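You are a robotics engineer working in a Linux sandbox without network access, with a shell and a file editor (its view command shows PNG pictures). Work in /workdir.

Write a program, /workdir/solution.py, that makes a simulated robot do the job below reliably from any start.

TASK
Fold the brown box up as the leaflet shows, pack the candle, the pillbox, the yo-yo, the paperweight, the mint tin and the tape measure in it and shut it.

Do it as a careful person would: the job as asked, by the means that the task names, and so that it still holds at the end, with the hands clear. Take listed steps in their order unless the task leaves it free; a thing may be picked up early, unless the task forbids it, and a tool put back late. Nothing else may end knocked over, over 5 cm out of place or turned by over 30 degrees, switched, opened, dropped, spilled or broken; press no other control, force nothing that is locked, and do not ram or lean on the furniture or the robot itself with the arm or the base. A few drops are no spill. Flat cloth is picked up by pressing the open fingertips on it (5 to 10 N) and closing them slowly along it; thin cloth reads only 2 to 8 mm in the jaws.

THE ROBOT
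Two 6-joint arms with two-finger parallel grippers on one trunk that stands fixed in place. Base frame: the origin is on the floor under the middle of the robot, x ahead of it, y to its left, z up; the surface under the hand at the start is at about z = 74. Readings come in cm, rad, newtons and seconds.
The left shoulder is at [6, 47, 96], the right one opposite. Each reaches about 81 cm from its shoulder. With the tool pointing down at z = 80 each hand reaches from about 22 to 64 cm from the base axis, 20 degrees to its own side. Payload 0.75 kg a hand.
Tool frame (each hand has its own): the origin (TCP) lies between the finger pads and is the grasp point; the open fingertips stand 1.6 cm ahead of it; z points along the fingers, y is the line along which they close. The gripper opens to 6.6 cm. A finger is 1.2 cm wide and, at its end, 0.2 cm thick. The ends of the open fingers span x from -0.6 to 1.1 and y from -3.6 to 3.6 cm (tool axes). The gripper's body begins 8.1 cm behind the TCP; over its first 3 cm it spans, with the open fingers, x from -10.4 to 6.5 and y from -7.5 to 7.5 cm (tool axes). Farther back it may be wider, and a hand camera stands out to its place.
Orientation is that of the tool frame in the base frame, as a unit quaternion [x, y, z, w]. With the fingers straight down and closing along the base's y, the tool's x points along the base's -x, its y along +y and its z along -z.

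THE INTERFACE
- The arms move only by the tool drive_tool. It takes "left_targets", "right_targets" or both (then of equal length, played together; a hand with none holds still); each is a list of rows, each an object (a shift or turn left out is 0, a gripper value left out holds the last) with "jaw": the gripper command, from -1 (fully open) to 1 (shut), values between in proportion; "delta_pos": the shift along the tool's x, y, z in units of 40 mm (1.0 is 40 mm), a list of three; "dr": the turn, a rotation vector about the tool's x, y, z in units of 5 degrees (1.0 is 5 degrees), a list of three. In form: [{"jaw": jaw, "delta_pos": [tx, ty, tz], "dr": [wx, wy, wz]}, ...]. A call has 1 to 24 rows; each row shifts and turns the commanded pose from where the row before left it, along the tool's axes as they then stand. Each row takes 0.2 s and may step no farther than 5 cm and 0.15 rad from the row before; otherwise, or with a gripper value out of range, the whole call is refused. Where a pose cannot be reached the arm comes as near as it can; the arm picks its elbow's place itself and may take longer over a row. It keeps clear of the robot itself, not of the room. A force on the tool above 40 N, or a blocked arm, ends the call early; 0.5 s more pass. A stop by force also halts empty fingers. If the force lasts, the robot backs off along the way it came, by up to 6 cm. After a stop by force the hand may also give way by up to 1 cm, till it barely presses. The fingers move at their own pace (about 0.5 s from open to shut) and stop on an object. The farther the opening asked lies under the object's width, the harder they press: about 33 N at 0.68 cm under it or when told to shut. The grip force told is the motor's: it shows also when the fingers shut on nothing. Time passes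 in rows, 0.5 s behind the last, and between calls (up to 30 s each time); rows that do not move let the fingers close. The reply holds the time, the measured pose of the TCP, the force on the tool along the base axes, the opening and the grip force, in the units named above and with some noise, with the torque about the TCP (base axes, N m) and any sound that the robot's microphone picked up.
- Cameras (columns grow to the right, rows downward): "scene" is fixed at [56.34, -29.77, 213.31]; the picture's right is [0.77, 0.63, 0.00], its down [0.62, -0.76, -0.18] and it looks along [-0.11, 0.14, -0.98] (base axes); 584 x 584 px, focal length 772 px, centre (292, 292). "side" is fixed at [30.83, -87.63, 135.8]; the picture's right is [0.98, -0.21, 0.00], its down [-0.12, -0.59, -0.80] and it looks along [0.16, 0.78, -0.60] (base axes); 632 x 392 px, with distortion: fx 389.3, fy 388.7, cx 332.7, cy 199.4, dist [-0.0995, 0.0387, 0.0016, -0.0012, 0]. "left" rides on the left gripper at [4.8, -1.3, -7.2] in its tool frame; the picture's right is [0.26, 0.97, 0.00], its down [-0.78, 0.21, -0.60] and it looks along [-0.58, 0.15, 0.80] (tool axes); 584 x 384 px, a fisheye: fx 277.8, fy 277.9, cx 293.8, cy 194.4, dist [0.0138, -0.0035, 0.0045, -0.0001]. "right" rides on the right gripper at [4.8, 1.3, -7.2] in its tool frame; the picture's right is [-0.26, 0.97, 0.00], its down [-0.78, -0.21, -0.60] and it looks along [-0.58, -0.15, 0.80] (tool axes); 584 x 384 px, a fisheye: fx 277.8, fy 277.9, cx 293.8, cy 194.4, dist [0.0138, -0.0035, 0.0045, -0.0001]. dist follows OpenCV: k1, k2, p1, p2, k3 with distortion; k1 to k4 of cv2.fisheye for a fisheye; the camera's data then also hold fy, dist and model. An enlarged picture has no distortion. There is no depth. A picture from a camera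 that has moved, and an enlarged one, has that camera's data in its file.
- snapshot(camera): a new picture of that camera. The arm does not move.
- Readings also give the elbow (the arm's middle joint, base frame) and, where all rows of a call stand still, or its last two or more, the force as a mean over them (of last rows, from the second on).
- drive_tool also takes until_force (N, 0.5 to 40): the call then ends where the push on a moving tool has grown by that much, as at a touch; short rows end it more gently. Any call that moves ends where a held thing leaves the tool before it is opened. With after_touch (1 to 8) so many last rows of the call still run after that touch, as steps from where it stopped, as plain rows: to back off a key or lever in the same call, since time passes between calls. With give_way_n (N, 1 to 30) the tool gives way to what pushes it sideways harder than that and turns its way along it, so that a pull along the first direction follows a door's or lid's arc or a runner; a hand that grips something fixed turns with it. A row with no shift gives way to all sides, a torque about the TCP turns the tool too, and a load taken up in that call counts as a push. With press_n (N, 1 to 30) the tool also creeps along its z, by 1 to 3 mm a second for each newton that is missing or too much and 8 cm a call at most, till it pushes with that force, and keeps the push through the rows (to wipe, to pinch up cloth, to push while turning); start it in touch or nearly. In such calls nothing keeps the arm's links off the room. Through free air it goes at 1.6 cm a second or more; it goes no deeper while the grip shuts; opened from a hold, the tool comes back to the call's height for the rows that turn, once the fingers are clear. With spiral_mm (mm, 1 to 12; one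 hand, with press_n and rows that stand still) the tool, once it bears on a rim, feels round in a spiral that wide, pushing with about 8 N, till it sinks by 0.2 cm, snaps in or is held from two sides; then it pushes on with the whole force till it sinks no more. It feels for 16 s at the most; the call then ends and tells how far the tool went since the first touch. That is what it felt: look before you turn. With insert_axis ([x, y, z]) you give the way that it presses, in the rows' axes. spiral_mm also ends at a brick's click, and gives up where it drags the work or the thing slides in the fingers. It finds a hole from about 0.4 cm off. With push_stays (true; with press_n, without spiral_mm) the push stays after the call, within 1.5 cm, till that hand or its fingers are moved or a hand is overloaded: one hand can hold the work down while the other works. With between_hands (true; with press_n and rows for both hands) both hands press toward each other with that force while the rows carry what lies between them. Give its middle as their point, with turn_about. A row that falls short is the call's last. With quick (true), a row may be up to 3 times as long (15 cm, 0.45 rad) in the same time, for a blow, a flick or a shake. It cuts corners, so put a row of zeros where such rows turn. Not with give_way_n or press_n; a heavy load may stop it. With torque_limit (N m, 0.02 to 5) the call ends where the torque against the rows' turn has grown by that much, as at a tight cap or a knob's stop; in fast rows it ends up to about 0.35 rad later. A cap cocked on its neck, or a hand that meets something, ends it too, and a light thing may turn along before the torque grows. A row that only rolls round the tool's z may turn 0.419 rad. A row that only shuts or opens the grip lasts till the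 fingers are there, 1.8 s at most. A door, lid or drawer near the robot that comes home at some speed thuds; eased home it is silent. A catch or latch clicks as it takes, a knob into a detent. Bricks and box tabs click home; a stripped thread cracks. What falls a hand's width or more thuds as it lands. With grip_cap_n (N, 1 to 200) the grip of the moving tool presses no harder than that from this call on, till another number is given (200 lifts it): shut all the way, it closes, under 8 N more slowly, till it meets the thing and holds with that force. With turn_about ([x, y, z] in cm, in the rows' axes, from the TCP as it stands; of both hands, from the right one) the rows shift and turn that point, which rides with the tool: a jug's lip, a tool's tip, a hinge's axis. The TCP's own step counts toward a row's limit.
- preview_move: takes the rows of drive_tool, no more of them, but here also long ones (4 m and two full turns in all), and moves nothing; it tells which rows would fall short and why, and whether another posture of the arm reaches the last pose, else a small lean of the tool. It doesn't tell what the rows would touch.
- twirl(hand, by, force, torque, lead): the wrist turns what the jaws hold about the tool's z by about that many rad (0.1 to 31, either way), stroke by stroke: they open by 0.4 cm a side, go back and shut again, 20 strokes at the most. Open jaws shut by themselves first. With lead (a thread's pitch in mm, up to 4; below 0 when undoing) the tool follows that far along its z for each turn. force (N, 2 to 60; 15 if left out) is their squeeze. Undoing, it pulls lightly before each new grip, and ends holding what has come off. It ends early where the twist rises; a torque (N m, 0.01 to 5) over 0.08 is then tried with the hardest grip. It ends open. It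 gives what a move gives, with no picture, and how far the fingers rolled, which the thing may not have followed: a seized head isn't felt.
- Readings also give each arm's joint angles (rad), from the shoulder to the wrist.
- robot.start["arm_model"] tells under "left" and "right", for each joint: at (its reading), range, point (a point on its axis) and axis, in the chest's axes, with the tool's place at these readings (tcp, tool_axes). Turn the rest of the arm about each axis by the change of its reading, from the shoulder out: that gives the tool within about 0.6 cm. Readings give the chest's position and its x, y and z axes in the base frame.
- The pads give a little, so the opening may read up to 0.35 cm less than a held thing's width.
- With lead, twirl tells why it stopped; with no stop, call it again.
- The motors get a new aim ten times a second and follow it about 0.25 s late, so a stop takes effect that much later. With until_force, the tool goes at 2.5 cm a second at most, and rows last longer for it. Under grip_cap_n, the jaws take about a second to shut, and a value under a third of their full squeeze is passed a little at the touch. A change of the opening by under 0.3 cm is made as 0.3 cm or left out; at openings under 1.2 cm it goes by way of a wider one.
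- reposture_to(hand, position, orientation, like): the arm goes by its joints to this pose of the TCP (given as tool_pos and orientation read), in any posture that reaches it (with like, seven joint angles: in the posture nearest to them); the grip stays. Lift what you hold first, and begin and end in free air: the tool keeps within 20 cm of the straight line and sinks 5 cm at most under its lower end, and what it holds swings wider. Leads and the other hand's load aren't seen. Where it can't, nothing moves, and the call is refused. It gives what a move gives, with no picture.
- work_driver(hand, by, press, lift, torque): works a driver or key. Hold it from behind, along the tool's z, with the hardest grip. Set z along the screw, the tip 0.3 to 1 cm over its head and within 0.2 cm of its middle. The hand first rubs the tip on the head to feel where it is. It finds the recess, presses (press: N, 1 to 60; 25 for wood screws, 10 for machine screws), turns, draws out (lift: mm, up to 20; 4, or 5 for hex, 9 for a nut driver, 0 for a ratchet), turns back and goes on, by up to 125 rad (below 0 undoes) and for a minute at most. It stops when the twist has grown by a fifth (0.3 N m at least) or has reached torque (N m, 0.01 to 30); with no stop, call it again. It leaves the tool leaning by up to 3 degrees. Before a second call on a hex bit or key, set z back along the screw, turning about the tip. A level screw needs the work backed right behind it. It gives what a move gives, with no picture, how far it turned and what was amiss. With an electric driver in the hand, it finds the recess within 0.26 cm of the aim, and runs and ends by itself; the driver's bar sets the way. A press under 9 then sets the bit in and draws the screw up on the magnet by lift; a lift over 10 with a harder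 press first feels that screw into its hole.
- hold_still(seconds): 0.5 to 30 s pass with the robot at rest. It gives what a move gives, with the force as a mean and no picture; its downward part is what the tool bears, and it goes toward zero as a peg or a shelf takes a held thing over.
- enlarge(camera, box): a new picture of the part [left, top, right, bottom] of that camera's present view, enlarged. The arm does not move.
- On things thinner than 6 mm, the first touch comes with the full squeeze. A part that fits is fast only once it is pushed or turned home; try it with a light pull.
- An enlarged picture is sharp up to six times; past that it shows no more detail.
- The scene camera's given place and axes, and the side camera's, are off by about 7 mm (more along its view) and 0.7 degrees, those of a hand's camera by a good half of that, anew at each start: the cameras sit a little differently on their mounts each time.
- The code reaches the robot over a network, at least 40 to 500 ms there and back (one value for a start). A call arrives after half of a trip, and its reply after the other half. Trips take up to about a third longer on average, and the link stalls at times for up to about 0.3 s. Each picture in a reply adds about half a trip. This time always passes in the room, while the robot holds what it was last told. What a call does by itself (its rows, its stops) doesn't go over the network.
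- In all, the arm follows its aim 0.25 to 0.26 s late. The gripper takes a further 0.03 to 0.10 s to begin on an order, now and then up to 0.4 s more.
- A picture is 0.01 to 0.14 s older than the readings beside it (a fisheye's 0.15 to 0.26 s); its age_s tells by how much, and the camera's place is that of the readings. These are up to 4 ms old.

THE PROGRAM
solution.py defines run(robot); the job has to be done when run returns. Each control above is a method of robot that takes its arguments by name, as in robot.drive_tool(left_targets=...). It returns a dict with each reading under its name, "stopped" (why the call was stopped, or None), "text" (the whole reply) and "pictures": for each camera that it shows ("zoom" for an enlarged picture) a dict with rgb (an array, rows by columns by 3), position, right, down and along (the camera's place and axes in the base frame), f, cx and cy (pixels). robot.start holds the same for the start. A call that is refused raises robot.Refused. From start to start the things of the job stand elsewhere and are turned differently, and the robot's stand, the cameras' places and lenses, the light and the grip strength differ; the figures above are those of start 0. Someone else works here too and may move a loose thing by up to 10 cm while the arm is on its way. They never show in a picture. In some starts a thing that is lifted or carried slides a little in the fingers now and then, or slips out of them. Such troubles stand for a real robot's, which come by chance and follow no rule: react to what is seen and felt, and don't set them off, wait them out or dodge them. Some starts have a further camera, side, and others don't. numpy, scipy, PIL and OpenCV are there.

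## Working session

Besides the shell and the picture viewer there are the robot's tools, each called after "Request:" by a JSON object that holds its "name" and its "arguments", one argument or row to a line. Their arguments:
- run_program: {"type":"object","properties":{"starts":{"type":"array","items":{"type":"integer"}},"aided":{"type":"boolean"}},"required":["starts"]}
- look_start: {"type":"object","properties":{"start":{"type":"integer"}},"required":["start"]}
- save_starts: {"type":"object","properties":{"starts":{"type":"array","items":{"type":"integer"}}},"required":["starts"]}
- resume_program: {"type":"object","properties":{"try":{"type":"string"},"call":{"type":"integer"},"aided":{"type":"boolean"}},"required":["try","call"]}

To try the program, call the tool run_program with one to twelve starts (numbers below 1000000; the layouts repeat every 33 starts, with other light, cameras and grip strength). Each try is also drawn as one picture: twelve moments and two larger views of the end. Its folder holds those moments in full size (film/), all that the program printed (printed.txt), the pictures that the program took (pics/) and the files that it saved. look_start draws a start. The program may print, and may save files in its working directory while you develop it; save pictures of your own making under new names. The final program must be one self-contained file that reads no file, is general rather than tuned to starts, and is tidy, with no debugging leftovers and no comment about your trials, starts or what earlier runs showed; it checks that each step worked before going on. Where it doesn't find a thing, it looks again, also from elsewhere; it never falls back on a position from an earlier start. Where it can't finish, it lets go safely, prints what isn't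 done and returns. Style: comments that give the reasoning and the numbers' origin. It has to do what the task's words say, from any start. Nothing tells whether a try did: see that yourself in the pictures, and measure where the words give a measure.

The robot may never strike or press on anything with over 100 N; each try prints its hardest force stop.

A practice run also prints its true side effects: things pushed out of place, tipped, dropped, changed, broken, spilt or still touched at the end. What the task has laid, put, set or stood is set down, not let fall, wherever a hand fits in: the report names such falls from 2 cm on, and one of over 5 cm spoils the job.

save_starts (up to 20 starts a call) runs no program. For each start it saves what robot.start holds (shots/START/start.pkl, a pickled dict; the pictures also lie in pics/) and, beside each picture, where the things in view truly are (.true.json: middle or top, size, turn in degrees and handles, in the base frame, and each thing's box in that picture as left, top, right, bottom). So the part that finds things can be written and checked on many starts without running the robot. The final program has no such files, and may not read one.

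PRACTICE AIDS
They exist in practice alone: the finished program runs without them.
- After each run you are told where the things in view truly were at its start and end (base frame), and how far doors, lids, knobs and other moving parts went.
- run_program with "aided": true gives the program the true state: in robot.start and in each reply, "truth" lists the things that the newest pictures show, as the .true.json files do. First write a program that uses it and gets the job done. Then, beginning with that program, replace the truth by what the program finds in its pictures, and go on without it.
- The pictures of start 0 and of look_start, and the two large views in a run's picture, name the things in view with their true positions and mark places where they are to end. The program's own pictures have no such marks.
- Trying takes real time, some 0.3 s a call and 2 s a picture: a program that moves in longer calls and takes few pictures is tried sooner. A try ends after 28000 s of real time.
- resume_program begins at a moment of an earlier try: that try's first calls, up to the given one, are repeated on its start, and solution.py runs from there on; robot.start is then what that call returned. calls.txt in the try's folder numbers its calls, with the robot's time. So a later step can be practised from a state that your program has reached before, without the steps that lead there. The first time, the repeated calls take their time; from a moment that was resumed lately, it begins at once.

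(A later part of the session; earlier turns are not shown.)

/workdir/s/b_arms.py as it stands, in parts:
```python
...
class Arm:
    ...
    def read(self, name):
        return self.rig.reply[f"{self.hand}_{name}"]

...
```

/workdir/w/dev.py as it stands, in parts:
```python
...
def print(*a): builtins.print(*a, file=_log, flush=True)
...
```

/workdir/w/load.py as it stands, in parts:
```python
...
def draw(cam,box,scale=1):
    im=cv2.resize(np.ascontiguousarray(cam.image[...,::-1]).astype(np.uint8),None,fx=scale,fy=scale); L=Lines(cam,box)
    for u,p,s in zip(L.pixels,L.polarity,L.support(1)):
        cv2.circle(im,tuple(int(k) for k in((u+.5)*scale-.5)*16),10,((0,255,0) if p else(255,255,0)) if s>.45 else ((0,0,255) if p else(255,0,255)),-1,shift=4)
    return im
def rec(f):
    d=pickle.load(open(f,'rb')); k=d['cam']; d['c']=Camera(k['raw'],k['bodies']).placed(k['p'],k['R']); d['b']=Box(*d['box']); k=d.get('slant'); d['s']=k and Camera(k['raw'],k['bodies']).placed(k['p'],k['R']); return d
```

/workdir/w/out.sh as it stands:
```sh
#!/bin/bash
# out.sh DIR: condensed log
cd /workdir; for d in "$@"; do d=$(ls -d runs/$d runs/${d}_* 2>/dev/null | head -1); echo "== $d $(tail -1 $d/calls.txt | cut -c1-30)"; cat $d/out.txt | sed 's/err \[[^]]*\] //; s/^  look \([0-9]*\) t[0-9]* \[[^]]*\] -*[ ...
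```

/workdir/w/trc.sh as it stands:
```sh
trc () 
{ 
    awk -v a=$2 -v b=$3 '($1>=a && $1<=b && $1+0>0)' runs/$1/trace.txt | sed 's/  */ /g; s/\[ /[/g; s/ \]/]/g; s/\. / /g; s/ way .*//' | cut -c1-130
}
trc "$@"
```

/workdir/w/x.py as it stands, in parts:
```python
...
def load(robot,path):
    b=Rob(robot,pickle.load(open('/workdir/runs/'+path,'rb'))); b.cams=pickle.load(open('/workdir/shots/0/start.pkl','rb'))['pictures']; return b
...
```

```bash
cd /workdir; cat s/h_pack.py; cat w/dev.py
```

```text
# -------------------------------------------------------------------------------------- finding the things

def regular(count, radius):
    """Corners of a regular polygon with a side facing along x; `radius` is that of its inscribed circle."""
    angles = (np.arange(count) + 0.5) * 360 / count
    return np.c_[cos(angles), sin(angles)] * radius / cos(180 / count)


def trace(corners, spacing):
    """Points along a counter-clockwise polygon, and the outward normal at each."""
    points, normals = [], []
    for a, b in zip(corners, np.roll(corners, -1, 0)):
        count = int(np.linalg.norm(b - a) / spacing) + 1
        points += [a + (b - a) * (k + 0.5) / count for k in range(count)]
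        normals += [unit(vec(b[1] - a[1], a[0] - b[0]))] * count
    return np.array(points), np.array(normals)


class Kind(NamedTuple):
    """One of the things to pack, with its measured size. The fingers close along its x, across its width."""
    name: str
    width: float
    length: float
    height: float
    face: np.ndarray        # the clearest outline on its top
    period: int             # turn after which that outline looks the same; 0 for a round one
    marks: tuple            # whether the face is printed and whether it has a red ring: 1 yes, -1 no, 0 either
    cell: tuple             # its place on the box's floor


# The cells leave about 1 cm between neighbours and to the lid's wings, and 2 cm for a finger between the rows
# and along the front and the back. The tape measure's length allows for its tab at either end.
KINDS = (Kind("candle", 4.6, 4.6, 2.6, regular(24, 2.36), 0, (-1, 0), (-0.2, -4.0)),
         Kind("pillbox", 3.9, 3.9, 1.8, regular(24, 1.94), 0, (1, -1), (-6.4, 3.0)),
         Kind("yo-yo", 5.0, 5.0, 2.6, regular(24, 1.98), 0, (1, 1), (-0.9, 2.7)),
         Kind("paperweight", 4.5, 5.2, 2.0, regular(6, 2.25), 60, (1, -1), (-5.9, -3.3)),
         Kind("mint tin", 4.2, 5.6, 1.7, regular(4, 1) * (1.93, 2.66), 180, (1, -1), (5.7, -3.5)),
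         Kind("tape measure", 5.0, 6.0, 1.7, regular(24, 2.46), 0, (1, -1), (5.5, 2.7)))


class Thing(NamedTuple):
    kind: Kind
    foot: np.ndarray        # middle of its underside
    heading: float          # direction of its x

    def rim(self):
        """Points round the edge of its top."""
        face = self.kind.face
        edge = trace(face * self.kind.width / 2 / face[:, 0].max(), 0.7)[0]
        return self.foot + self.kind.height * UP + edge @ turn(UP, self.heading).T[:2]

    def crosswise(self):
        """The same thing, to be taken by its ends."""
        kind = self.kind._replace(width=self.kind.length, length=self.kind.width, face=self.kind.face[::-1, ::-1])
        return Thing(kind, self.foot, self.heading + 90)


class TopView:
    """A picture laid flat at the height of the things' tops, in which their outlines are sought."""
    CELL, REACH = 0.125, 30     # the templates reach so many cells from their middle

    def __init__(self, camera, low, high, z):
        self.camera, self.grid, self.z = camera, Grid(low, high, self.CELL), z
        log = np.log(blur(self.grid.view(camera, z), 0.7) + 8)
        # Edges as complex numbers of twice their direction, so that it is all one which side is the lighter,
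        # and of size 1 on their crests unless they are fainter than 0.15 a cm.
        dy, dx = np.gradient(log, self.CELL, axis=(0, 1))
        edges = ((dx + 1j * dy) ** 2).mean(-1)
        strength = np.sqrt(abs(edges)).astype(np.float32)
        self.edges = edges / (strength + 1e-6) / (cv2.dilate(strength, disc(1)) + 0.15)
        # The plain candle mottles by under 0.011 and the prints by over 0.022. Card is 0.3 redder than green,
        # the yo-yo's ring 0.42 or more.
        mottle = blur(abs(blur(log, 1) - blur(log, 4)).mean(-1), 4)
        ring = self.correlate(log[..., 0] - log[..., 1], trace(regular(24, 2.2), 0.05)[0])
        self.marks = np.dstack([(mottle - 0.016) / (mottle + 0.016), np.clip((ring - 0.38) / 0.15, -1, 1)])

    def correlate(self, image, points, weights=1.0):
        """At every cell the weighted mean of the image at these points round it."""
        kernel = np.zeros((2 * self.REACH + 1,) * 2, np.float32)
        cells = np.round(points / self.CELL).astype(int) + self.REACH
        np.add.at(kernel, (cells[:, 1], cells[:, 0]), weights / len(points))
        return cv2.filter2D(np.ascontiguousarray(image, np.float32), -1, kernel, borderType=cv2.BORDER_CONSTANT)

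    def match(self, kind):
        """For every cell how well the kind's outline fits there, up to 1, and at which heading it does."""
        headings, outline, scores = np.arange(0, kind.period or 1, 5), trace(kind.face, 0.05), []
        for heading in headings:
            points, normals = (k @ turn(UP, heading)[:2, :2].T for k in outline)
            wanted = (normals @ (1, 1j)) ** 2
            scores.append(sum(self.correlate(part(self.edges), points, part(wanted)) for part in (np.real, np.imag)))
        unlike = sum(map(abs, kind.marks)) - self.marks @ kind.marks
        return np.max(scores, 0) * (1 - 0.15 * unlike), headings[np.argmax(scores, 0)]

    def find(self, kinds, allowed, support):
        """The things that show, by name; `support` gives the height of the surface under a point."""
        matches = {kind.name: self.match(kind) for kind in kinds}
        free, found, kinds = allowed.copy(), {}, list(kinds)
        while kinds:
            kind = max(kinds, key=lambda k: (matches[k.name][0] * free).max())      # the surest match goes first
            kinds = [other for other in kinds if other is not kind]
            score, heading = matches[kind.name]
            cell = np.unravel_index((score * free).argmax(), free.shape)
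            self.scores = {**getattr(self, "scores", {}), kind.name: (score * free).max()}
            if score[cell] * free[cell] > 0.5:       # the things score 0.65 or more, stray edges up to 0.45
                seen = vec(*self.grid.xy[cell], self.z)
                free &= np.linalg.norm(self.grid.xy - seen[:2], axis=-1) > 3.2
                sight, foot = seen - self.camera.p, support(seen)
                middle = self.camera.p + sight * (foot + kind.height - self.camera.p[2]) / sight[2]
                found[kind.name] = Thing(kind, vec(*middle[:2], foot), heading[cell])
        return found


# ------------------------------------------------------------------------------------------------- packing

PITCHES = np.arange(-50, 51, 5)     # a hand reaches farther by leaning about its closing line
HEADINGS = np.arange(0, 360, 15)


def grips_on(foot, headings, pitches):
    """Tool places and axes, by heading and pitch, that put the middle of the pads 1 cm over a thing's foot."""
    R = turn(UP, headings)[:, None] @ np.c_[Y, X, -UP] @ turn(Y, pitches)
    return foot + 1.05 * UP - R @ vec(0.25, 0, TIP - 0.6), R


def grip_on(foot, heading, pitch):
    return Pose(*(k[0, 0] for k in grips_on(foot, [heading], [pitch])))


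def turn_between(a, b, period=360):
    return (b - a + period / 2) % period - period / 2


def cell_of(box, kind):
    return box.point(vec(*kind.cell, CARD))


class Move(NamedTuple):
    hand: str
    pick: Pose
    raised: Pose
    over: Pose
    put: Pose
    packs: bool     # whether it ends in the box


class Transfer:
    """Plans how a thing gets to its cell: at once, or to a stop from which the right hand can take it on.

    A hand leans alike where it takes the thing and where it sets it down, so the thing stays level."""

    def __init__(self, job, thing, others, shunned):
        """`shunned` are the headings at which a grip on this thing has failed."""
        self.job, self.thing, self.kind = job, thing, thing.kind
        clutter = np.concatenate([job.box.edges()] + [other.rim() for other in others])
        self.clutter = clutter[clutter[:, 2] > TABLE + 0.6]
        self.headings = thing.heading + np.arange(0, 360, self.kind.period or 15)
        self.opening = min(self.kind.width + (0.9 if job.box.holds(thing.foot) else 2), WIDE)
        doubt = sum((abs(turn_between(k, self.headings, 180)) < 35 for k in shunned), 0 * self.headings)
        self.picks = {hand: self.room_at(hand, thing.foot, self.headings, self.opening) for hand in SIDE}
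        self.doubt = 0.3 * doubt

    def room_at(self, hand, foot, headings, opening=None):
        """By heading and pitch, the room that arm and hand have there; to set the thing down if no opening."""
        p, R = grips_on(foot, headings, PITCHES)
        near = self.clutter[np.linalg.norm(self.clutter - foot, axis=1) < 15]
        x, y, z = np.moveaxis((near - p[..., None, :]) @ R, -1, 0)
        # The fingers are wedges that thicken by these slopes from their tips; the gripper's body follows them.
        back, span = TIP - z, (opening or self.kind.width + 0.8) / 2 + 0.15
        fingers = np.maximum.reduce([-0.2 - 0.355 * back - x, x - 0.75 - 0.22 * back, abs(y) - span - 0.44 * back, -back])
        body = np.maximum.reduce([abs(x + 2.1) - 8.6, abs(y) - 7.5, 8.2 - back])
        room = np.minimum(fingers, body).min(-1, initial=9)
        if opening is None:
            beside = abs((near - foot) @ turn(UP, headings))[..., :2] - vec(self.kind.width, self.kind.length) / 2
            room = np.minimum(room, beside.max(-1).min(-1, initial=9)[:, None])
        outline = outline_of(p, R)
        tall = self.job.room.clearance(np.maximum(outline, (-np.inf, -np.inf, TABLE + THING_TOP + 1))).min(-1)
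        over_board = outline[..., HAND_OUTLINE[:, 2] < 0, 2].min(-1) - TABLE - BOARD_TOP
        arm = np.minimum(ease(hand, p, R), 3 * over_board - 1)
        return np.minimum.reduce([room, tall / 2 + 0.1, np.where(arm > 0, 0.3 + arm / 3, arm - 1)])

    def best(self, hand, feet, headings, worth, packs):
        """The roomiest move to one of the places; `worth` caps the merit of each place and heading."""
        picks = self.picks[hand]
        if picks.max() < -0.5 or not len(feet):
            return None
        puts = np.minimum([self.room_at(hand, foot, headings) for foot in feet], worth[..., None])
        room = np.minimum(picks[:, None, None], puts)
        twist = abs(turn_between(self.headings[:, None], headings))
        merit = room - abs(PITCHES) / 100 - (twist / 900 + self.doubt[:, None])[:, None, :, None]
        # A wall gives way by half a cm. Into the box the hand leans less, since it is less exact when it leans.
        merit[(room < -0.5) | (packs & (abs(PITCHES) > 25))] = -np.inf
        for index in np.argsort(-merit, axis=None)[:min(300, np.isfinite(merit).sum())]:
            taken, place, left, pitch = np.unravel_index(index, merit.shape)
            pick = grip_on(self.thing.foot, self.headings[taken], PITCHES[pitch])
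            put = grip_on(feet[place], headings[left], PITCHES[pitch])
            # It is carried just clear of what lies along its way, so that it cannot fall far.
            way = np.linspace(self.thing.foot, feet[place], 12)
            beneath = np.linalg.norm((self.clutter[:, None] - way)[..., :2], axis=-1).min(1) < 6
            height = self.clutter[beneath, 2].max(initial=TABLE + BOARD_TOP) + 1.5
            raised, over = pick.shifted((height - way[0, 2]) * UP), put.shifted((height - way[-1, 2]) * UP)
            if reaches(hand, self.job.arms[hand].straight(raised, over, put, start=pick), -0.3):
                return Move(hand, pick.opened(self.opening), raised, over, put, packs)
        return None

    def stops(self):
        """Free, level places on the table or the board, where both hands come near."""
        room = self.job.room
        feet = Grid((24, -24), (54, 24), 2).points(TABLE).reshape(-1, 3)
        off_board = room.grid.look_up(room.off_board, feet)
        feet[:, 2] += BOARD_TOP * (off_board < 0)
        x, y, _ = self.job.box.local(feet).T
        apart = np.linalg.norm((feet[:, None] - self.clutter)[..., :2], axis=-1).min(1)
        return feet[(abs(off_board) > 3.3) & (room.support(feet) > 4) & (apart > 5)
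                    & ((y > HALF_DEPTH) | (abs(x) > HALF_WIDTH))]

    def plan(self):
        box = self.job.box
        cell, across = cell_of(box, self.kind), box.yaw + vec(90, -90)
        # It may stand a little off its cell where a neighbour crowds it.
        nudges = np.array([(x, y, 0) for x in (0, -0.35, 0.35) for y in (0, -0.3, 0.3)])
        cells, worth = cell + nudges @ box.R.T, 0.6 - 0.5 * np.linalg.norm(nudges, axis=1)[:, None]
        by_ends = self.kind.width > self.kind.length
        for hand in SIDE:
            move = not by_ends and self.best(hand, cells, across, worth, True)
            if move:
                return move
        feet, into_cell = self.stops(), np.max([self.room_at("right", k, across) for k in cells], (0, 1))
        fits = (into_cell > -0.5) & (abs(PITCHES) <= 25)
        onward = np.array([(np.minimum(self.room_at("right", foot, HEADINGS, WIDE), into_cell + 1)
                            - abs(PITCHES) / 50)[:, fits].max(1, initial=-9) for foot in feet])
        alike = range(90 * by_ends, 360, self.kind.period or 15)
        onward = np.max([np.roll(onward.reshape(-1, len(HEADINGS)), k // 15, 1) for k in alike], 0)
        useful = onward.max(1) > 0
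        for hand in ("left", "right"):
            move = self.best(hand, feet[useful], HEADINGS, onward[useful], False)
            if move:
                return move
        return None


class Pack(Step):
    """Each try looks for the things anew and makes one move."""
    tries = 32
    SQUEEZE = 15        # several times what the heaviest thing needs, and harmless to the tin

    def __init__(self):
        self.waiting, self.loose = list(KINDS), True
        self.set_in, self.unseen = set(), []
        self.shunned = {kind.name: [] for kind in KINDS}
        stop = vec(-2, HALF_DEPTH + 6.5, 0)
        self.wants = [Need("right", {k: [grip_on(vec(*kind.cell, CARD), k, 0) for kind in KINDS] for k in (90, -90)}),
                      Need("right", {k: [grip_on(stop, k, 0)] for k in (0, 90, 180, 270)}),
                      Need("left", {(k, pitch): [grip_on(stop, k, pitch)] for k in (0, 45, 180, 225) for pitch in (-20, 0, 20)})]

    @property
    def name(self):
        return "packing the " + ", the ".join(kind.name for kind in self.waiting or KINDS)

    def done(self, job):
        return not self.waiting

    def will_do(self, job):
        return not self.loose

    def needs(self, box):
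        return self.wants

    def run(self, job):
        things = job.find_things()
        # A thing that fell into the box is set down anew, wherever it landed.
        self.waiting = [kind for kind in KINDS if kind.name not in self.set_in or kind.name not in things
                        or np.linalg.norm(things[kind.name].foot - cell_of(job.box, kind)) > 0.9]
        self.loose = not all(kind.name in things and job.box.holds(things[kind.name].foot) for kind in KINDS)
        for name in (kind.name for kind in self.waiting if kind.name in things):
            others = [thing for other, thing in things.items() if other != name]
            for thing in [things[name]] + [things[name].crosswise()] * (things[name].kind.period == 180):
                move = Transfer(job, thing, others, self.shunned[name]).plan()
                if move:
                    self.set_in.discard(name)
                    self.bring(job, thing, self.take(job, thing, move))
                    return
        if self.waiting:
            raise Snag("no way is found to the things that are left")

    def take(self, job, thing, move):
        """Returns the move, corrected by what the hand's camera sees from close by."""
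        arm, kind = job.arms[move.hand], thing.kind
        job.travel(arm, move.pick.shifted(4.8 * UP))
        view = TopView(job.hand_view(arm)[0], thing.foot[:2] - 7, thing.foot[:2] + 7, thing.foot[2] + kind.height)
        near = np.linalg.norm(view.grid.xy - thing.foot[:2], axis=-1) < 1.2
        seen = view.find([kind], near, lambda point: thing.foot[2]).get(kind.name)
        if seen:
            twist = turn(UP, np.clip(turn_between(thing.heading, seen.heading, kind.period or 1), -10, 10))
            pick, raised = (k.turned(twist, thing.foot).shifted(seen.foot - thing.foot) for k in move[1:3])
            move = move._replace(pick=pick, raised=raised)
        elif not any(np.linalg.norm(thing.foot - foot) < 0.5 for foot in self.unseen):
            self.unseen.append(thing.foot)      # if the scene camera sees it there again, it is believed
            raise Snag(f"the {kind.name} is not where it was")
        self.shunned[kind.name].append(np.degrees(np.arctan2(move.pick.R[1, 1], move.pick.R[0, 1])))
        self.lower(arm, move.pick, kind.height + 0.3, kind.height - 1.3)
        if not -0.5 < arm.grip(0, cap=self.SQUEEZE) - kind.width < 0.25:
            raise Snag(f"the grip on the {kind.name} is amiss")
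        self.shunned[kind.name].pop()
        return move

    @staticmethod
    def lower(arm, pose, clear, probe):
        """Go down from `clear` over the pose; at `probe` over it, a hand that met something has only touched it."""
        arm.line(pose.shifted(clear * UP), step=1.5)
        arm.settle(0.1, 2)
        arm.line(pose.shifted(probe * UP), step=0.8)
        if arm.pose().p[2] > arm.goal.p[2] + 0.45:
            raise Snag("something is in the way")
        arm.line(pose, step=0.5)

    def bring(self, job, thing, move):
        arm, kind, over, put = job.arms[move.hand], thing.kind, move.over, move.put
        arm.loaded = True
        try:
            arm.line(move.raised, step=1.5)
            for _ in range(3):
                arm.line(over, step=2)
                before = job.box
                if not (move.packs and job.box_has_moved()):
                    break
                over, put = (job.world(before.own(k)) for k in (over, put))
            self.set_down(arm, kind, put)
        except Snag:
            if arm.read("width") > kind.width - 1:      # it is still held, and goes back to where it stood
                arm.line(arm.goal.shifted((over.p - arm.goal.p) * UP), move.raised, step=2)
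                self.set_down(arm, kind, move.pick.opened(None))
            raise
        finally:
            arm.loaded = False
        if move.packs:
            self.set_in.add(kind.name)

    def set_down(self, arm, kind, pose):
        self.lower(arm, pose.shifted(-0.1 * UP), 3.4, 1.0)
        if arm.read("width") < kind.width - 1:
            raise Snag(f"the {kind.name} has slipped")
        arm.loaded = False
        arm.grip(kind.width + 0.8, cap=self.SQUEEZE)
        arm.line(pose.shifted(5 * UP), step=1.2)


# =============================================================== DEV
import pickle, builtins, traceback, time, os
np.set_printoptions(precision=2, suppress=True, linewidth=200)
_log = open('out.txt', 'w')
def print(*a): builtins.print(*a, file=_log, flush=True)
def tname(h): return 'brown box ' + h.replace('far', 'left').replace('near', 'right').replace('wing', 'lid wing').replace('tuck', 'lid flap')
def short(h): return {'front wall': 'F', 'wall top': 'T', 'inner wall': 'I', 'back wall': 'B', 'lid': 'L', 'tuck': 'K'}.get(h) or ''.join(w[0] for w in h.split())
_call = Rig.call
def call(self, control, **k):
    r = _call(self, control, **k); self.n = getattr(self, 'n', 0) + 1
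    if 'truth' in r:
        self.newest = {x['name'] for x in r['truth']}; self.truth = {**getattr(self, 'truth', {}), **{x['name']: x for x in r['truth']}}
    if control == 'drive_tool' and r.get('stopped'): print('   STOP', self.n, r['stopped'][11:70]); builtins.print('STOP', r['stopped'], file=_trace)
    if 'out of reach' in r['text']: print('   ', self.n, [l[:200] for l in r['text'].split('\n') if 'out of reach' in l])
    for l in re.findall(r'heard:.*', r['text']): print('   ', self.n, l[:80])
    return r
Rig.call = call
_trace = open('trace.txt', 'w'); JOB = []
_send = Arm.send
def send(self, rows, quick):
    goal = self.goal
    try: return _send(self, rows, quick)
    finally:
        b = JOB[0].box; builtins.print(self.rig.n, f'{self.rig.reply["time_s"]:.0f}', self.hand[0], len(rows), 'Q' * quick, b.local(goal.tips), 'e', (self.pose().tips - goal.tips) @ b.R, 'F', vec(*self.read('ft_force')).round(), f'p{np.linalg.norm(self.push):.0f} w{self.opening:.1f}/{self.read("width")} f{self.read("finger_force")}',
            'way', self.way.round().astype(int), 't', self.trim.round(1), file=_trace, flush=True)
Arm.send = send
_pic = Rig.picture
def picture(self, camera, part=None):
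    c = _pic(self, camera, part); c.raw = dict(next(iter(self.reply['pictures'].values()))); c.name = camera; return c
Rig.picture = picture
def keep(c): return dict(raw=c.raw, p=c.p, R=c.R, bodies=c.bodies, name=c.name)
def plain(b): return (b.origin, b.yaw, dict(b.angles))
ARM = ('zero', 'mount', 'way', 'trim', 'aimed', 'push', 'opening', 'cap', 'cap_sent', 'in_step')
class Dev(Job):
    def __init__(self, robot):
        JOB.append(self); self.k = 0; self.tb = None; self.data = None
        if not RESUME:
            super().__init__(robot); self.whole.raw = robot.start['pictures']['scene']; self.whole.name = 'scene'; self.rig.n = 0
            self.rig.truth = {x['name']: x for x in robot.start.get('truth', [])}; return
        s = pickle.load(open('/workdir/runs/' + RESUME, 'rb')); robot.start['pictures'] = {'scene': s['whole']['raw']}
        super().__init__(robot); cam = lambda d: Camera(d['raw'], d['bodies']).placed(d['p'], d['R'])
        self.whole = cam(s['whole']); self.whole.raw = s['whole']['raw']; self.whole.name = 'scene'
        self.box, self.blank = Box(*s['box']), Box(*s['blank']); self.tb = s['tb']; self.saved = s['overviews']
        self.overviews = [cam(d) for d in s['overviews']]; self.map_room()
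        names = [k.name for k in self.steps]; self.steps = self.steps[[k[:7] if s['step'][:7] == 'packing' or FROM else k for k in names].index(FROM[:7] or (s['step'][:7] if s['step'][:7] == 'packing' else s['step'])):]
        self.rig.n, self.rig.truth, self.rig.clicks = s['n'], s['truth'], s['clicks']
        for h, a in self.arms.items():
            a.__dict__.update(s[h][0]); a.sent, a.goal = Pose(*s[h][1]), Pose(*s[h][2])
    def mark(self, step):
        s = dict(whole=keep(self.whole), box=plain(self.box), blank=plain(self.blank), tb=self.tb, step=step.name, n=self.rig.n, truth=self.rig.truth, clicks=self.rig.clicks,
                 overviews=self.saved if RESUME else [keep(c) for c in self.overviews])
        for h, a in self.arms.items(): s[h] = ({k: getattr(a, k) for k in ARM}, tuple(a.sent), tuple(a.goal))
        pickle.dump(s, open(f'state_{self.rig.n}.pkl', 'wb'))
    def true_box(self):
        T = self.rig.truth; t = T['brown box']; b = Box((*t['centre'][:2], TABLE), t['yaw'] % 360 - 180, {h: T.get(tname(h), {}).get('now', 0) for h in HINGES})
        if tname('lid') in T:
            p = b.local(vec(*T[tname('lid')]['pivot'])); a = np.degrees(np.arctan2(p[2] - .15, -8.65 - p[1])); b.angles['back wall'] = a if a > 4 else 0
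        return b
    def store(self, kind, c, **more):
        self.k += 1
        pickle.dump(dict(kind=kind, cam=keep(c), box=plain(self.box), truth=self.rig.truth, newest=getattr(self.rig, 'newest', None), n=self.rig.n, tb=self.tb, **more), open(f'd{self.k:03d}_{kind}.pkl', 'wb'))
    def scene(self, points=None):
        self.last = super().scene(points); return self.last
    def hand_view(self, arm):
        r = super().hand_view(arm); self.slant = r[0]; return r
    def look(self, hinges=()):
        before = plain(self.box)
        try: super().look(hinges)
        finally: self.store('look', self.last, before=before, hinges=hinges, slant=keep(self.slant))
        A = self.box.angles; t = self.true_box() if self.rig.truth else None
        fr = lambda h: t and tname('lid' if h == 'back wall' else h) in self.rig.newest
        off = lambda h: fr(h) and abs(t.angles[h] - A[h]) > 3
        print(f'  look {self.rig.n} t{self.rig.reply["time_s"]:.0f}', self.box.origin[:2].round(1), round(self.box.yaw), *(['err', np.r_[self.box.origin[:2] - t.origin[:2], self.box.yaw - t.yaw].round(1)] if t and VERBOSE else []),
              ' '.join(f'{short(h)}{A[h]:.0f}' + (f'/{t.angles[h]:.0f}' if fr(h) else '') for h in HINGES if h in hinges or abs(A[h] - before[2][h]) > 3 or off(h)))
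    def box_has_moved(self):
        b = self.box; m = super().box_has_moved()
        if m: print('   glance', self.rig.n, (self.box.origin - b.origin)[:2], self.box.yaw - b.yaw); self.store('glance', self.last)
        return m
    def find_things(self):
        self.mark(self.step); F = super().find_things(); self.store('things', self.last); T = self.rig.truth
        print('  things', ' '.join(f'{k.name[:4]}' + ('?' if k.name not in F else (str(self.box.local(F[k.name].foot)[:2].round(1)) if self.box.holds(F[k.name].foot) or VERBOSE > 1 else '') + (f' e{e:.1f}' if (e := np.linalg.norm(F[k.name].foot[:2] - T[k.name]['centre'][:2]) if k.name in T else 0) > .6 else '')) for k in KINDS))
        return F
    def note(self, text):
        if text[:4] == 'lift': return print(text[4:])
        if not self.rig.truth: return
        c = self.rig.picture('scene', self.whole.frame_round(self.box.point(vec(0, 3, 5) + np.array([[-12, -10, 0], [12, 10, 0], [-12, 10, 0], [12, -10, 0]])))); t = self.true_box()
        print('    ', text, ' '.join(f'{short(h)}{t.angles[h]:.0f}' for h in HINGES if tname(h) in self.rig.newest or h == 'back wall'), self.box.local(t.origin)[:2].round(1), 'tilt', self.rig.truth['brown box'].get('tilt'),
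              'err', (self.right.pose().p - self.right.goal.p).round(1), self.box.local(self.left.pose().tips).round(1))
    def calibrate(self, arm):
        super().calibrate(arm); print('cal', arm.hand, len(self.sightings), np.degrees(arm.zero), arm.mount[:3], 't', self.rig.reply['time_s'])
    def prepare(self):
        if not RESUME: super().prepare()
        self.begun = True
    def way(self, need):
        w = super().way(need); e = place_of(self.room, self.box).ease(need.hand, need.ways[w])[0]
        if e < .4 or w != next(iter(need.ways)): print('   way', need.hand[0], w, round(e, 1))
        return w
    def work_through(self, step, later):
        self.mark(step); print('STEP', self.rig.n, step.name)
        if UNTIL and step.name.startswith(UNTIL): raise SystemExit
        self.snags = 0; self.step = step
        if RESUME and FROM == 'packing+' and isinstance(step, Pack): step.set_in = {k.name for k in KINDS}
        super().work_through(step, later)
    def attempt(self, work, hinges=()):
        def w():
            try: work()
            except Snag:
                self.snags = getattr(self, 'snags', 0) + 1
                if self.snags > (6 if isinstance(getattr(self, 'step', 0), Pack) else 2) and VERBOSE > 1: print(traceback.format_exc()[-500:]); raise SystemExit
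                raise
        super().attempt(w, hinges)
_carry = Carry.run
def carry_run(self, job, place): print('  carry to', place.origin[:2], place.yaw); _carry(self, job, place)
Carry.run = carry_run
_take = Pack.take
def take(self, job, thing, move):
    R = move.pick.R; print('  move', job.rig.n, thing.kind.name, move.hand, thing.foot[:2].round(1), '->', move.put.tips[:2].round(1), 'pitch', round(np.degrees(np.arccos(min(-R[2, 2], 1)))), 'packs' * move.packs)
    try: m = _take(self, job, thing, move)
    finally: job.store('hand', job.slant, thing=(thing.kind.name, thing.foot, thing.heading))
    print('     seen', (m.pick.p - move.pick.p)[:2], 'w', job.arms[move.hand].read('width')); return m
Pack.take = take
def run(robot):
    try: Dev(robot).run()
    except SystemExit: pass
    except Exception: print(traceback.format_exc()[-900:])
def front_note(job, text, save=False):
    c = job.rig.picture('scene', job.whole.frame_round(job.box.point(np.array([[-10, 7, 2], [10, 10, 5.]])), 2)); T = job.rig.truth
    print('    ', text, ' '.join(f'{short(h)}{T[tname(h)]["now"]:.0f}' for h in HINGES if tname(h) in job.rig.newest), 'w', job.left.read('width'), job.left.read('finger_force'), 'tips', job.box.local(job.left.pose().tips), 'box', job.box.local(vec(*T['brown box']['centre'])))
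```

```bash
cd /workdir; cat w/load.py w/t15.py w/t16.py w/o2.sh; ls runs/080_start13 | tail -30; tail -40 runs/080_start13/out.txt
```

```text
import pickle,json,glob,sys,time,os
for f in sorted(glob.glob('/workdir/s/*.py')): exec(compile(open(f).read(),f,'exec'))
sys.path.insert(0,'/workdir/w'); from mont import mont
np.set_printoptions(precision=2,suppress=True,linewidth=200)
def bodies_of(r): return np.concatenate([body_of(h,vec(*r[h+'_joint angles'])[[0,1,3,4,5,6]],r[h+'_width']) for h in('right','left')])
def start(s):
    st=pickle.load(open(f'/workdir/shots/{s}/start.pkl','rb'))
    T={t['name']:t for f in glob.glob(f'/workdir/shots/{s}/pics/*.true.json') for t in json.load(open(f))['things']}
    return st,T
def draw(cam,box,scale=1):
    im=cv2.resize(np.ascontiguousarray(cam.image[...,::-1]).astype(np.uint8),None,fx=scale,fy=scale); L=Lines(cam,box)
    for u,p,s in zip(L.pixels,L.polarity,L.support(1)):
        cv2.circle(im,tuple(int(k) for k in((u+.5)*scale-.5)*16),10,((0,255,0) if p else(255,255,0)) if s>.45 else ((0,0,255) if p else(255,0,255)),-1,shift=4)
    return im
def rec(f):
    d=pickle.load(open(f,'rb')); k=d['cam']; d['c']=Camera(k['raw'],k['bodies']).placed(k['p'],k['R']); d['b']=Box(*d['box']); k=d.get('slant'); d['s']=k and Camera(k['raw'],k['bodies']).placed(k['p'],k['R']); return d
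exec(open('/workdir/w/load.py').read())
ims=[]
for run,n in (('079_start9',786),('079_start10',652),('079_start2',725)):
    for f in sorted(glob.glob(f'/workdir/runs/{run}/d*_look.pkl')):
        d=pickle.load(open(f,'rb'))
        if d['n']==n:
            d=rec(f); b=d['b']; t=Box(b.origin,b.yaw,{**d['before'][2],'back wall':29,'lid':0})
            sl=fit_edges(d['s'],t,(6,4,3),camera_play=(.25,.5)).camera
            print(f,[(round(Lines(c,k,carried_by('back wall')).score(),1),len(Lines(c,k,carried_by('back wall')).index)) for k in (b,t) for c in (d['c'],sl)], {k:v for k,v in t.angles.items() if v})
            ims.append(np.hstack([cv2.resize(draw(d['c'],t),(500,500)),cv2.resize(draw(sl,t,2)[100:700,250:950],(583,500))]))
cv2.imwrite('/workdir/w/m.png',np.vstack(ims[:2]))
exec(open('/workdir/w/load.py').read())
from multiprocessing import Pool
def tname(h): return 'brown box ' + h.replace('far', 'left').replace('near', 'right').replace('wing', 'lid wing').replace('tuck', 'lid flap')
def short(h): return {'front wall': 'F', 'wall top': 'T', 'inner wall': 'I', 'back wall': 'B', 'lid': 'L', 'tuck': 'K'}.get(h) or ''.join(w[0] for w in h.split())
def one(f):
    d=pickle.load(open(f,'rb'))
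    if not d['hinges'] or (ONLY and ONLY not in d['hinges']): return
    d=rec(f); b0=Box(*d['before']); T=d['truth']
    if 'back wall' in d['hinges']:
        b0=b0.folded({**TUCKED,'lid':90}) if d['n']>900 else b0.folded({'back wall':29,'lid':0})
    t0=time.time(); b=read_box(d['c'],d['s'],b0,d['hinges']).box; dt=time.time()-t0
    c=vec(*T['brown box']['centre'][:2]); o=d['b']
    return f"{f[14:26]} {d['n']} "+' '.join(f"{short(h)} {o.angles[h]:.0f}>{b.angles[h]:.0f}"+(f"/{T[tname(h)]['now']:.0f}" if tname(h) in d['newest'] else '') for h in d['hinges']+(('lid','tuck') if 'back wall' in d['hinges'] else ())), o.origin[:2]-c, b.origin[:2]-c, dt, max(abs(o.angles[h]-b.angles[h]) for h in d['hinges'])
ONLY=sys.argv[1]
with Pool(8) as p: R=[r for r in p.map(one,sorted(f for a in sys.argv[2:] for f in glob.glob(f'/workdir/runs/{a}/d*_look.pkl'))) if r]
for r in R:
    if r[4]>6 or np.linalg.norm(r[1]-r[2])>.3 or ONLY: print(r[0],r[1],r[2],round(r[3],1))
print(len(R),'mean err',np.mean([np.linalg.norm(r[1]) for r in R]),np.mean([np.linalg.norm(r[2]) for r in R]))
#!/bin/bash
# very condensed log
cd /workdir; W=${W:-100} w/out.sh "$@" | sed 's/way [lr] [^;]*;//g; s/move \([0-9]*\) \([a-z]*\)[^;]* \(l\|r\)\(eft\|ight\)[^;]*;/m\1 \2 \3;/g; s/cal right.*//; s/looking again.;//g; s/the force on the tool passed its limit at//g; s/ \(taken\|nested\|in\|down\) F[^;]*;//g; s/packing the[^:]*:/pack:/; s/ \(folding\|turning\|raising\|rolling\|squaring\) the / /; s/ nfe0\/-[0-9]*//g; s/ [fn]be0\/-[0-9]*//g; s/\([0-9]\)\/[0-9]*;/\1;/g; s/ [fn]be[0-9]*\/[0-9]*//g; s/;  */;/g; s/;@[0-9]*;/;/g' | tr '\n' '|' | sed 's/|==/\n==/g' | cut -c1-${C:-2600}; echo
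d022_look.pkl
d023_look.pkl
d024_look.pkl
d025_look.pkl
d026_look.pkl
d027_look.pkl
d028_look.pkl
d029_look.pkl
d030_look.pkl
d031_look.pkl
film
film.png
out.txt
pics
printed.txt
solution.py
state_142.pkl
state_202.pkl
state_225.pkl
state_246.pkl
state_283.pkl
state_306.pkl
state_333.pkl
state_351.pkl
state_398.pkl
state_465.pkl
state_553.pkl
state_598.pkl
state_74.pkl
trace.txt
   STOP 437 row 2 (right hand): the held thing left the tool; the comma
  look 443 t793 [ 38.6 -11.6] 4 err [ 0.7 -0.  -0. ] fw22/21 nbe58/66
   way r (-1, -10) 1.6
  look 465 t832 [ 37.2 -11.8] 4 err [ 0.7  0.  -0.3] fw90/90 nbe64/66
STEP 465 folding the near wing
  carry to [ 39. -12.] 4.0
  look 476 t858 [ 39.  -11.9] 4 err [ 0.7 -0.  -0.4] nbe60/66
   way r (1, 10, 45) 1.4
 H5.59
4.2/14
2.0/7
  look 497 t892 [ 37.9 -12.2] 2 err [ 0.7 -0.  -0.3] nbe65/66 nw3/0
  carry to [ 39. -12.] 4.0
  look 510 t921 [ 39.  -11.7] 4 err [ 0.7  0.  -0.4] 
   way r (1, 10, 45) 1.4
 H5.18
5.1/26
5.0/23
4.9/26
4.7/28
4.3/30
   STOP 529 row 2 (right hand): the held thing left the tool; the comma
  look 534 t961 [ 38.6 -11.7] 3 err [ 0.7 -0.   0.4] nbe61/66 nw33/31
  look 553 t992 [ 39.4 -11.4] 5 err [ 0.7 -0.  -0.2] nbe65/66 nw87/90
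STEP 553 folding the tuck
 H5.22
5.1/21
5.1/26
4.9/28
4.8/27
4.3/30
   STOP 573 row 2 (right hand): the held thing left the tool; the comma
  look 578 t1034 [ 39.4 -11.2] 5 err [ 0.7 -0.  -0.2] K30/30
  look 598 t1065 [39.2 -8.5] 5 err [ 0.7 -0.  -0.1] K76/74
STEP 598 squaring the back ears
  look 624 t1129 [39.2 -8.4] 5 err [ 0.7 -0.   0. ] fbe93 nbe0/95
  look 643 t1174 [39.3 -8.5] 5 err [ 0.7 -0.  -0. ] fbe93/95 nbe0/99
  look 664 t1223 [39.2 -8.5] 5 err [ 0.7  0.  -0. ] fbe93/95 nbe0/102
  look 685 t1271 [39.2 -8.6] 5 err [ 0.7  0.  -0.1] fbe94/95 nbe0/102
Giving up: squaring the back ears does not take. Not done: squaring the back ears, raising the back wall, packing the candle, the pillbox, the yo-yo, the paperweight, the mint tin, the tape measure, shutting the lid.
```

```bash
cd /workdir; cat runs/080_start17/out.txt; ls runs/080_start17; tail -30 runs/080_start18/out.txt
```

```text
cal right 8 [ 0.02 -0.03  0.15 -1.7  -1.01  1.58] [ 0.45 -0.18 -0.36] t 53.5
  look 42 t62 [45.1 -6.7] -9 err [ 0.6 -0.3  0.2] 
cal left 15 [-0.39 -0.3   0.05  2.17 -2.54 -0.11] [ 0.59 -0.16 -0.29] t 99.7
  look 78 t107 [45.2 -6.8] -9 err [ 0.7 -0.4  0. ] 
STEP 78 folding the near side
  carry to [ 42. -11.] -8.956146273677664
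  look 95 t136 [ 42.2 -11. ] -9 err [ 0.7 -0.5 -0.8] 
 H6.08
6.0/26
5.9/26
5.8/25
5.4/24
5.0/26
   STOP 115 row 2 (right hand): the held thing left the tool; the comma
  look 121 t182 [ 42.4 -10.9] -9 err [ 0.7 -0.5  0.1] ns26
   way r (1, -10) 2.0
  look 144 t222 [ 43.6 -11. ] -9 err [ 0.7 -0.5 -0.2] ns80 nfe0/-8 nbe0/-8
STEP 144 folding the far side
  carry to [ 43. -12.] -12.0
  look 157 t247 [ 43.1 -12.1] -12 err [ 0.7 -0.5 -0.6] nbe0/-8
   way r (-1, 10, 45) 1.8
 H5.82
5.8/24
5.7/21
5.6/22
5.1/16
3.6/14
  look 182 t296 [ 43.1 -12.3] -13 err [ 0.7 -0.4 -0.5] fs18 nbe0/-8
   STOP 198 row 1 (right hand): the held thing left the tool; the comma
  look 204 t337 [ 41.6 -12.2] -12 err [ 0.8 -0.5 -0.3] fs40 nbe0/-8
  look 225 t387 [ 38.8 -11.8] -11 err [ 0.6 -0.4  0. ] fs50 nbe0/-8
   STOP 241 row 2 (right hand): the held thing left the tool; the comma
  look 247 t427 [ 36.4 -11.8] -9 err [ 0.7 -0.4 -0.1] fs76 nbe0/-8
Giving up: the box is not to be seen. Not done: folding the far side, turning the near front ear in, turning the near back ear in, turning the far back ear in, turning the far front ear in, folding the wall top, raising the front wall, rolling the inner wall into its slots, folding the far wing, folding the near wing, folding the tuck, squaring the back ears, raising the back wall, packing the candle, the pillbox, the yo-yo, the paperweight, the mint tin, the tape measure, shutting the lid.
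calls.txt
d001_look.pkl
d002_look.pkl
d003_look.pkl
d004_look.pkl
d005_look.pkl
d006_look.pkl
d007_look.pkl
d008_look.pkl
d009_look.pkl
d010_look.pkl
d011_look.pkl
film
film.png
out.txt
pics
printed.txt
solution.py
state_144.pkl
state_78.pkl
trace.txt
   way r (1, 10, 45) 1.7
 H5.03
5.0/21
4.9/27
4.8/31
4.6/35
4.2/31
   STOP 672 row 2 (right hand): the held thing left the tool; the comma
  look 677 t1097 [ 39.7 -10.9] 6 err [-0.4  0.3 -0.4] nbe61/65 nw28/31
  look 699 t1129 [ 40.3 -11.2] 5 err [-0.4  0.2 -0.7] nw96/94
STEP 699 folding the tuck
 H5.4
5.3/22
5.2/25
5.1/25
4.7/24
4.1/26
   STOP 718 row 2 (right hand): the held thing left the tool; the comma
  look 723 t1164 [ 40.4 -11.1] 5 err [-0.4  0.1 -0.8] K26/27 nbe61/65
  look 742 t1190 [ 40.2 -10. ] 6 err [-0.4  0.3 -0.5] K70/70
STEP 742 squaring the back ears
   way l -22 2.7
  look 773 t1252 [40.2 -9.9] 6 err [-0.4  0.3 -0.4] fbe86/94 nbe3/92
   way l -22 2.8
  look 795 t1296 [ 40.3 -10.2] 6 err [-0.4  0.3 -0.5] fbe87/94 nbe3/98
   way l -22 2.4
  look 815 t1340 [ 40.3 -10.2] 5 err [-0.4  0.3 -0.5] fbe88/94 nbe3/101
   way l -22 2.4
  look 837 t1384 [ 40.4 -10.3] 5 err [-0.4  0.3 -0.6] fbe88/94 nbe3/102
Giving up: squaring the back ears does not take. Not done: squaring the back ears, raising the back wall, packing the candle, the pillbox, the yo-yo, the paperweight, the mint tin, the tape measure, shutting the lid.
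```

```bash
cd /workdir; cat > w/t20.py <<'E'
exec(open('/workdir/w/load.py').read())
ims=[]
for f in ('080_start17/d010_look.pkl','080_start17/d011_look.pkl'):
    d=rec('/workdir/runs/'+f); T=d['truth']; print(d['n'],d['box'][:2],{k:v for k,v in d['box'][2].items() if v}, T['brown box'], {k[10:]:v.get('now') for k,v in T.items() if 'now' in v})
    ims.append(np.hstack([cv2.resize(draw(d['c'],d['b']),(500,500)),cv2.resize(draw(d['s'],d['b'],2)[100:700,250:950],(583,500))]))
cv2.imwrite('/workdir/w/m.png',np.vstack(ims))
E
python3 w/t20.py; w/trc.sh 080_start17 246 285; tail -20 runs/080_start17/calls.txt | cut -c1-200
```

```text
247 (array([ 36.38, -11.83,  74.  ]), -9.106349616823088) {'far side': 76.5, 'near side': 81.0} {'name': 'brown box', 'centre': [35.7, -11.4, 74.2], 'size': [20.3, 17.3, 0.3], 'yaw': 171.0, 'tilt': 0, 'foot_top_z': [74.0, 74.3]} {'right front ear': -8.2, 'right side': 81.7, 'front wall': 0.0, 'wall top': 0.1, 'inner wall': 0.1, 'right back ear': -8.2, 'back wall': -0.0, 'lid': 0.0, 'left back ear': -0.4, 'left lid wing': 0.0, 'lid flap': 0.0, 'left side': 77.1, 'right lid wing': 0.1, 'left front ear': -0.4}
279 (array([ 33., -12.,  74.]), -3.1063496168230813) {'far side': 76.5, 'near side': 81.0} {'name': 'brown box', 'centre': [32.2, -11.5, 74.2], 'size': [20.3, 17.3, 0.3], 'yaw': 175.0, 'tilt': 0, 'foot_top_z': [74.0, 74.3]} {'right front ear': -8.2, 'right side': 81.6, 'front wall': -0.0, 'wall top': 0.1, 'inner wall': 0.1, 'right back ear': -8.3, 'back wall': -0.0, 'lid': 0.0, 'left back ear': -0.3, 'left lid wing': 0.0, 'lid flap': 0.0, 'left side': 80.9, 'right lid wing': 0.1, 'left front ear': -0.2}
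248 434 r 20 Q [9.86 -1.96 9.23] e [-0.21 0.11 -0.1] F [-9 -9 2.] p0 w6.6/6.57 f0.1
249 436 r 4 Q [9.34 -0 8.5] e [-0.19 0.15 -0.35] F [-3 -2 3.] p0 w6.6/6.57 f0.1
251 438 r 3 [9.34 -0 2.] e [-0.16 -0.05 -0.12] F [2 3 4.] p0 w6.6/6.57 f0.1
252 439 r 1 [9.34 -0 2.] e [-0.04 -0.16 -0.17] F [-9 -10 4.] p0 w6.6/6.57 f0.1
253 440 r 1 [9.34 -0 2.] e [0.01 -0.11 -0.06] F [-8 -10 2.] p0 w6.6/6.57 f0.0
254 441 r 1 [9.34 -0 1.5] e [0.06 -0.02 -0.05] F [-5 -5 6.] p5 w6.6/6.57 f0.1
255 442 r 2 [9.34 -0 1.5] e [0.06 -0.01 -0.07] F [-6 -6 10.] p8 w6.6/6.55 f0.0
256 443 r 2 [9.34 -0 1.5] e [0.03 -0.02 -0.09] F [-4 -5 14.] p19 w6.6/6.5 f0.0
257 444 r 2 [9.34 -0 1.5] e [0.03 -0.02 -0.09] F [-5 -6 22.] p26 w6.6/6.5 f0.1
258 446 r 3 [9.08 -0 1.4] e [-0.28 -0.01 -0.24] F [3 4 21.] p26 w5.2/5.22 f0.1
259 448 r 5 [8.15 0 1.46] e [0.1 0.01 -0.06] F [3 3 20.] p26 w4.4/4.37 f0.0
260 450 r 5 [7.45 0 1.22] e [0.23 0.03 -0.02] F [7 7 18.] p26 w2.9/2.94 f0.0
261 452 r 5 [7.02 0 0.92] e [0.66 0 0.17] F [8 8 17.] p26 w1.9/2.08 f7.4
262 453 r 1 [7 0 0.91] e [0.7 -0.01 0.2] F [4 -1 19.] p26 w1.6/1.78 f7.6
263 454 r 2 [7 0 1.31] e [0.36 0.07 0.37] F [8 7 -8.] p0 w1.6/1.6 f0.4
264 456 r 8 [9.44 -0 1.59] e [0.05 0.01 0.03] F [-9 -10 2.] p0 w6.6/6.6 f0.2
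265 461 r 20 Q [7.78 -22.45 15.29] e [0.12 0.13 0.09] F [11 2 -2.] p0 w6.6/6.6 f0.2
266 463 r 6 Q [5.69 -26.05 18.] e [0.09 0.03 0.12] F [11 -1 -2.] p0 w6.6/6.6 f0.0
275 474 l 6 Q [-10.06 39.42 18.] e [0.02 0 -0.03] F [6 -5 -1.] p0 w6.6/6.6 f0.0
276 477 r 6 Q [7.89 -34.62 18.] e [-0.03 0.04 0.05] F [-10 3 -2.] p0 w6.6/6.6 f0.1
260 449.7 s drive_tool
261 451.5 s drive_tool
262 452.7 s drive_tool
263 453.9 s drive_tool
264 456.2 s drive_tool
265 461.1 s drive_tool
266 463.0 s drive_tool
267 463.3 s enlarge
268 463.7 s snapshot
269 466.0 s snapshot
270 466.6 s enlarge
271 467.0 s snapshot
272 469.4 s snapshot
273 470.0 s enlarge
274 470.4 s snapshot
275 474.5 s drive_tool
276 476.6 s drive_tool
277 476.9 s snapshot
278 477.5 s enlarge
279 477.9 s snapshot
```

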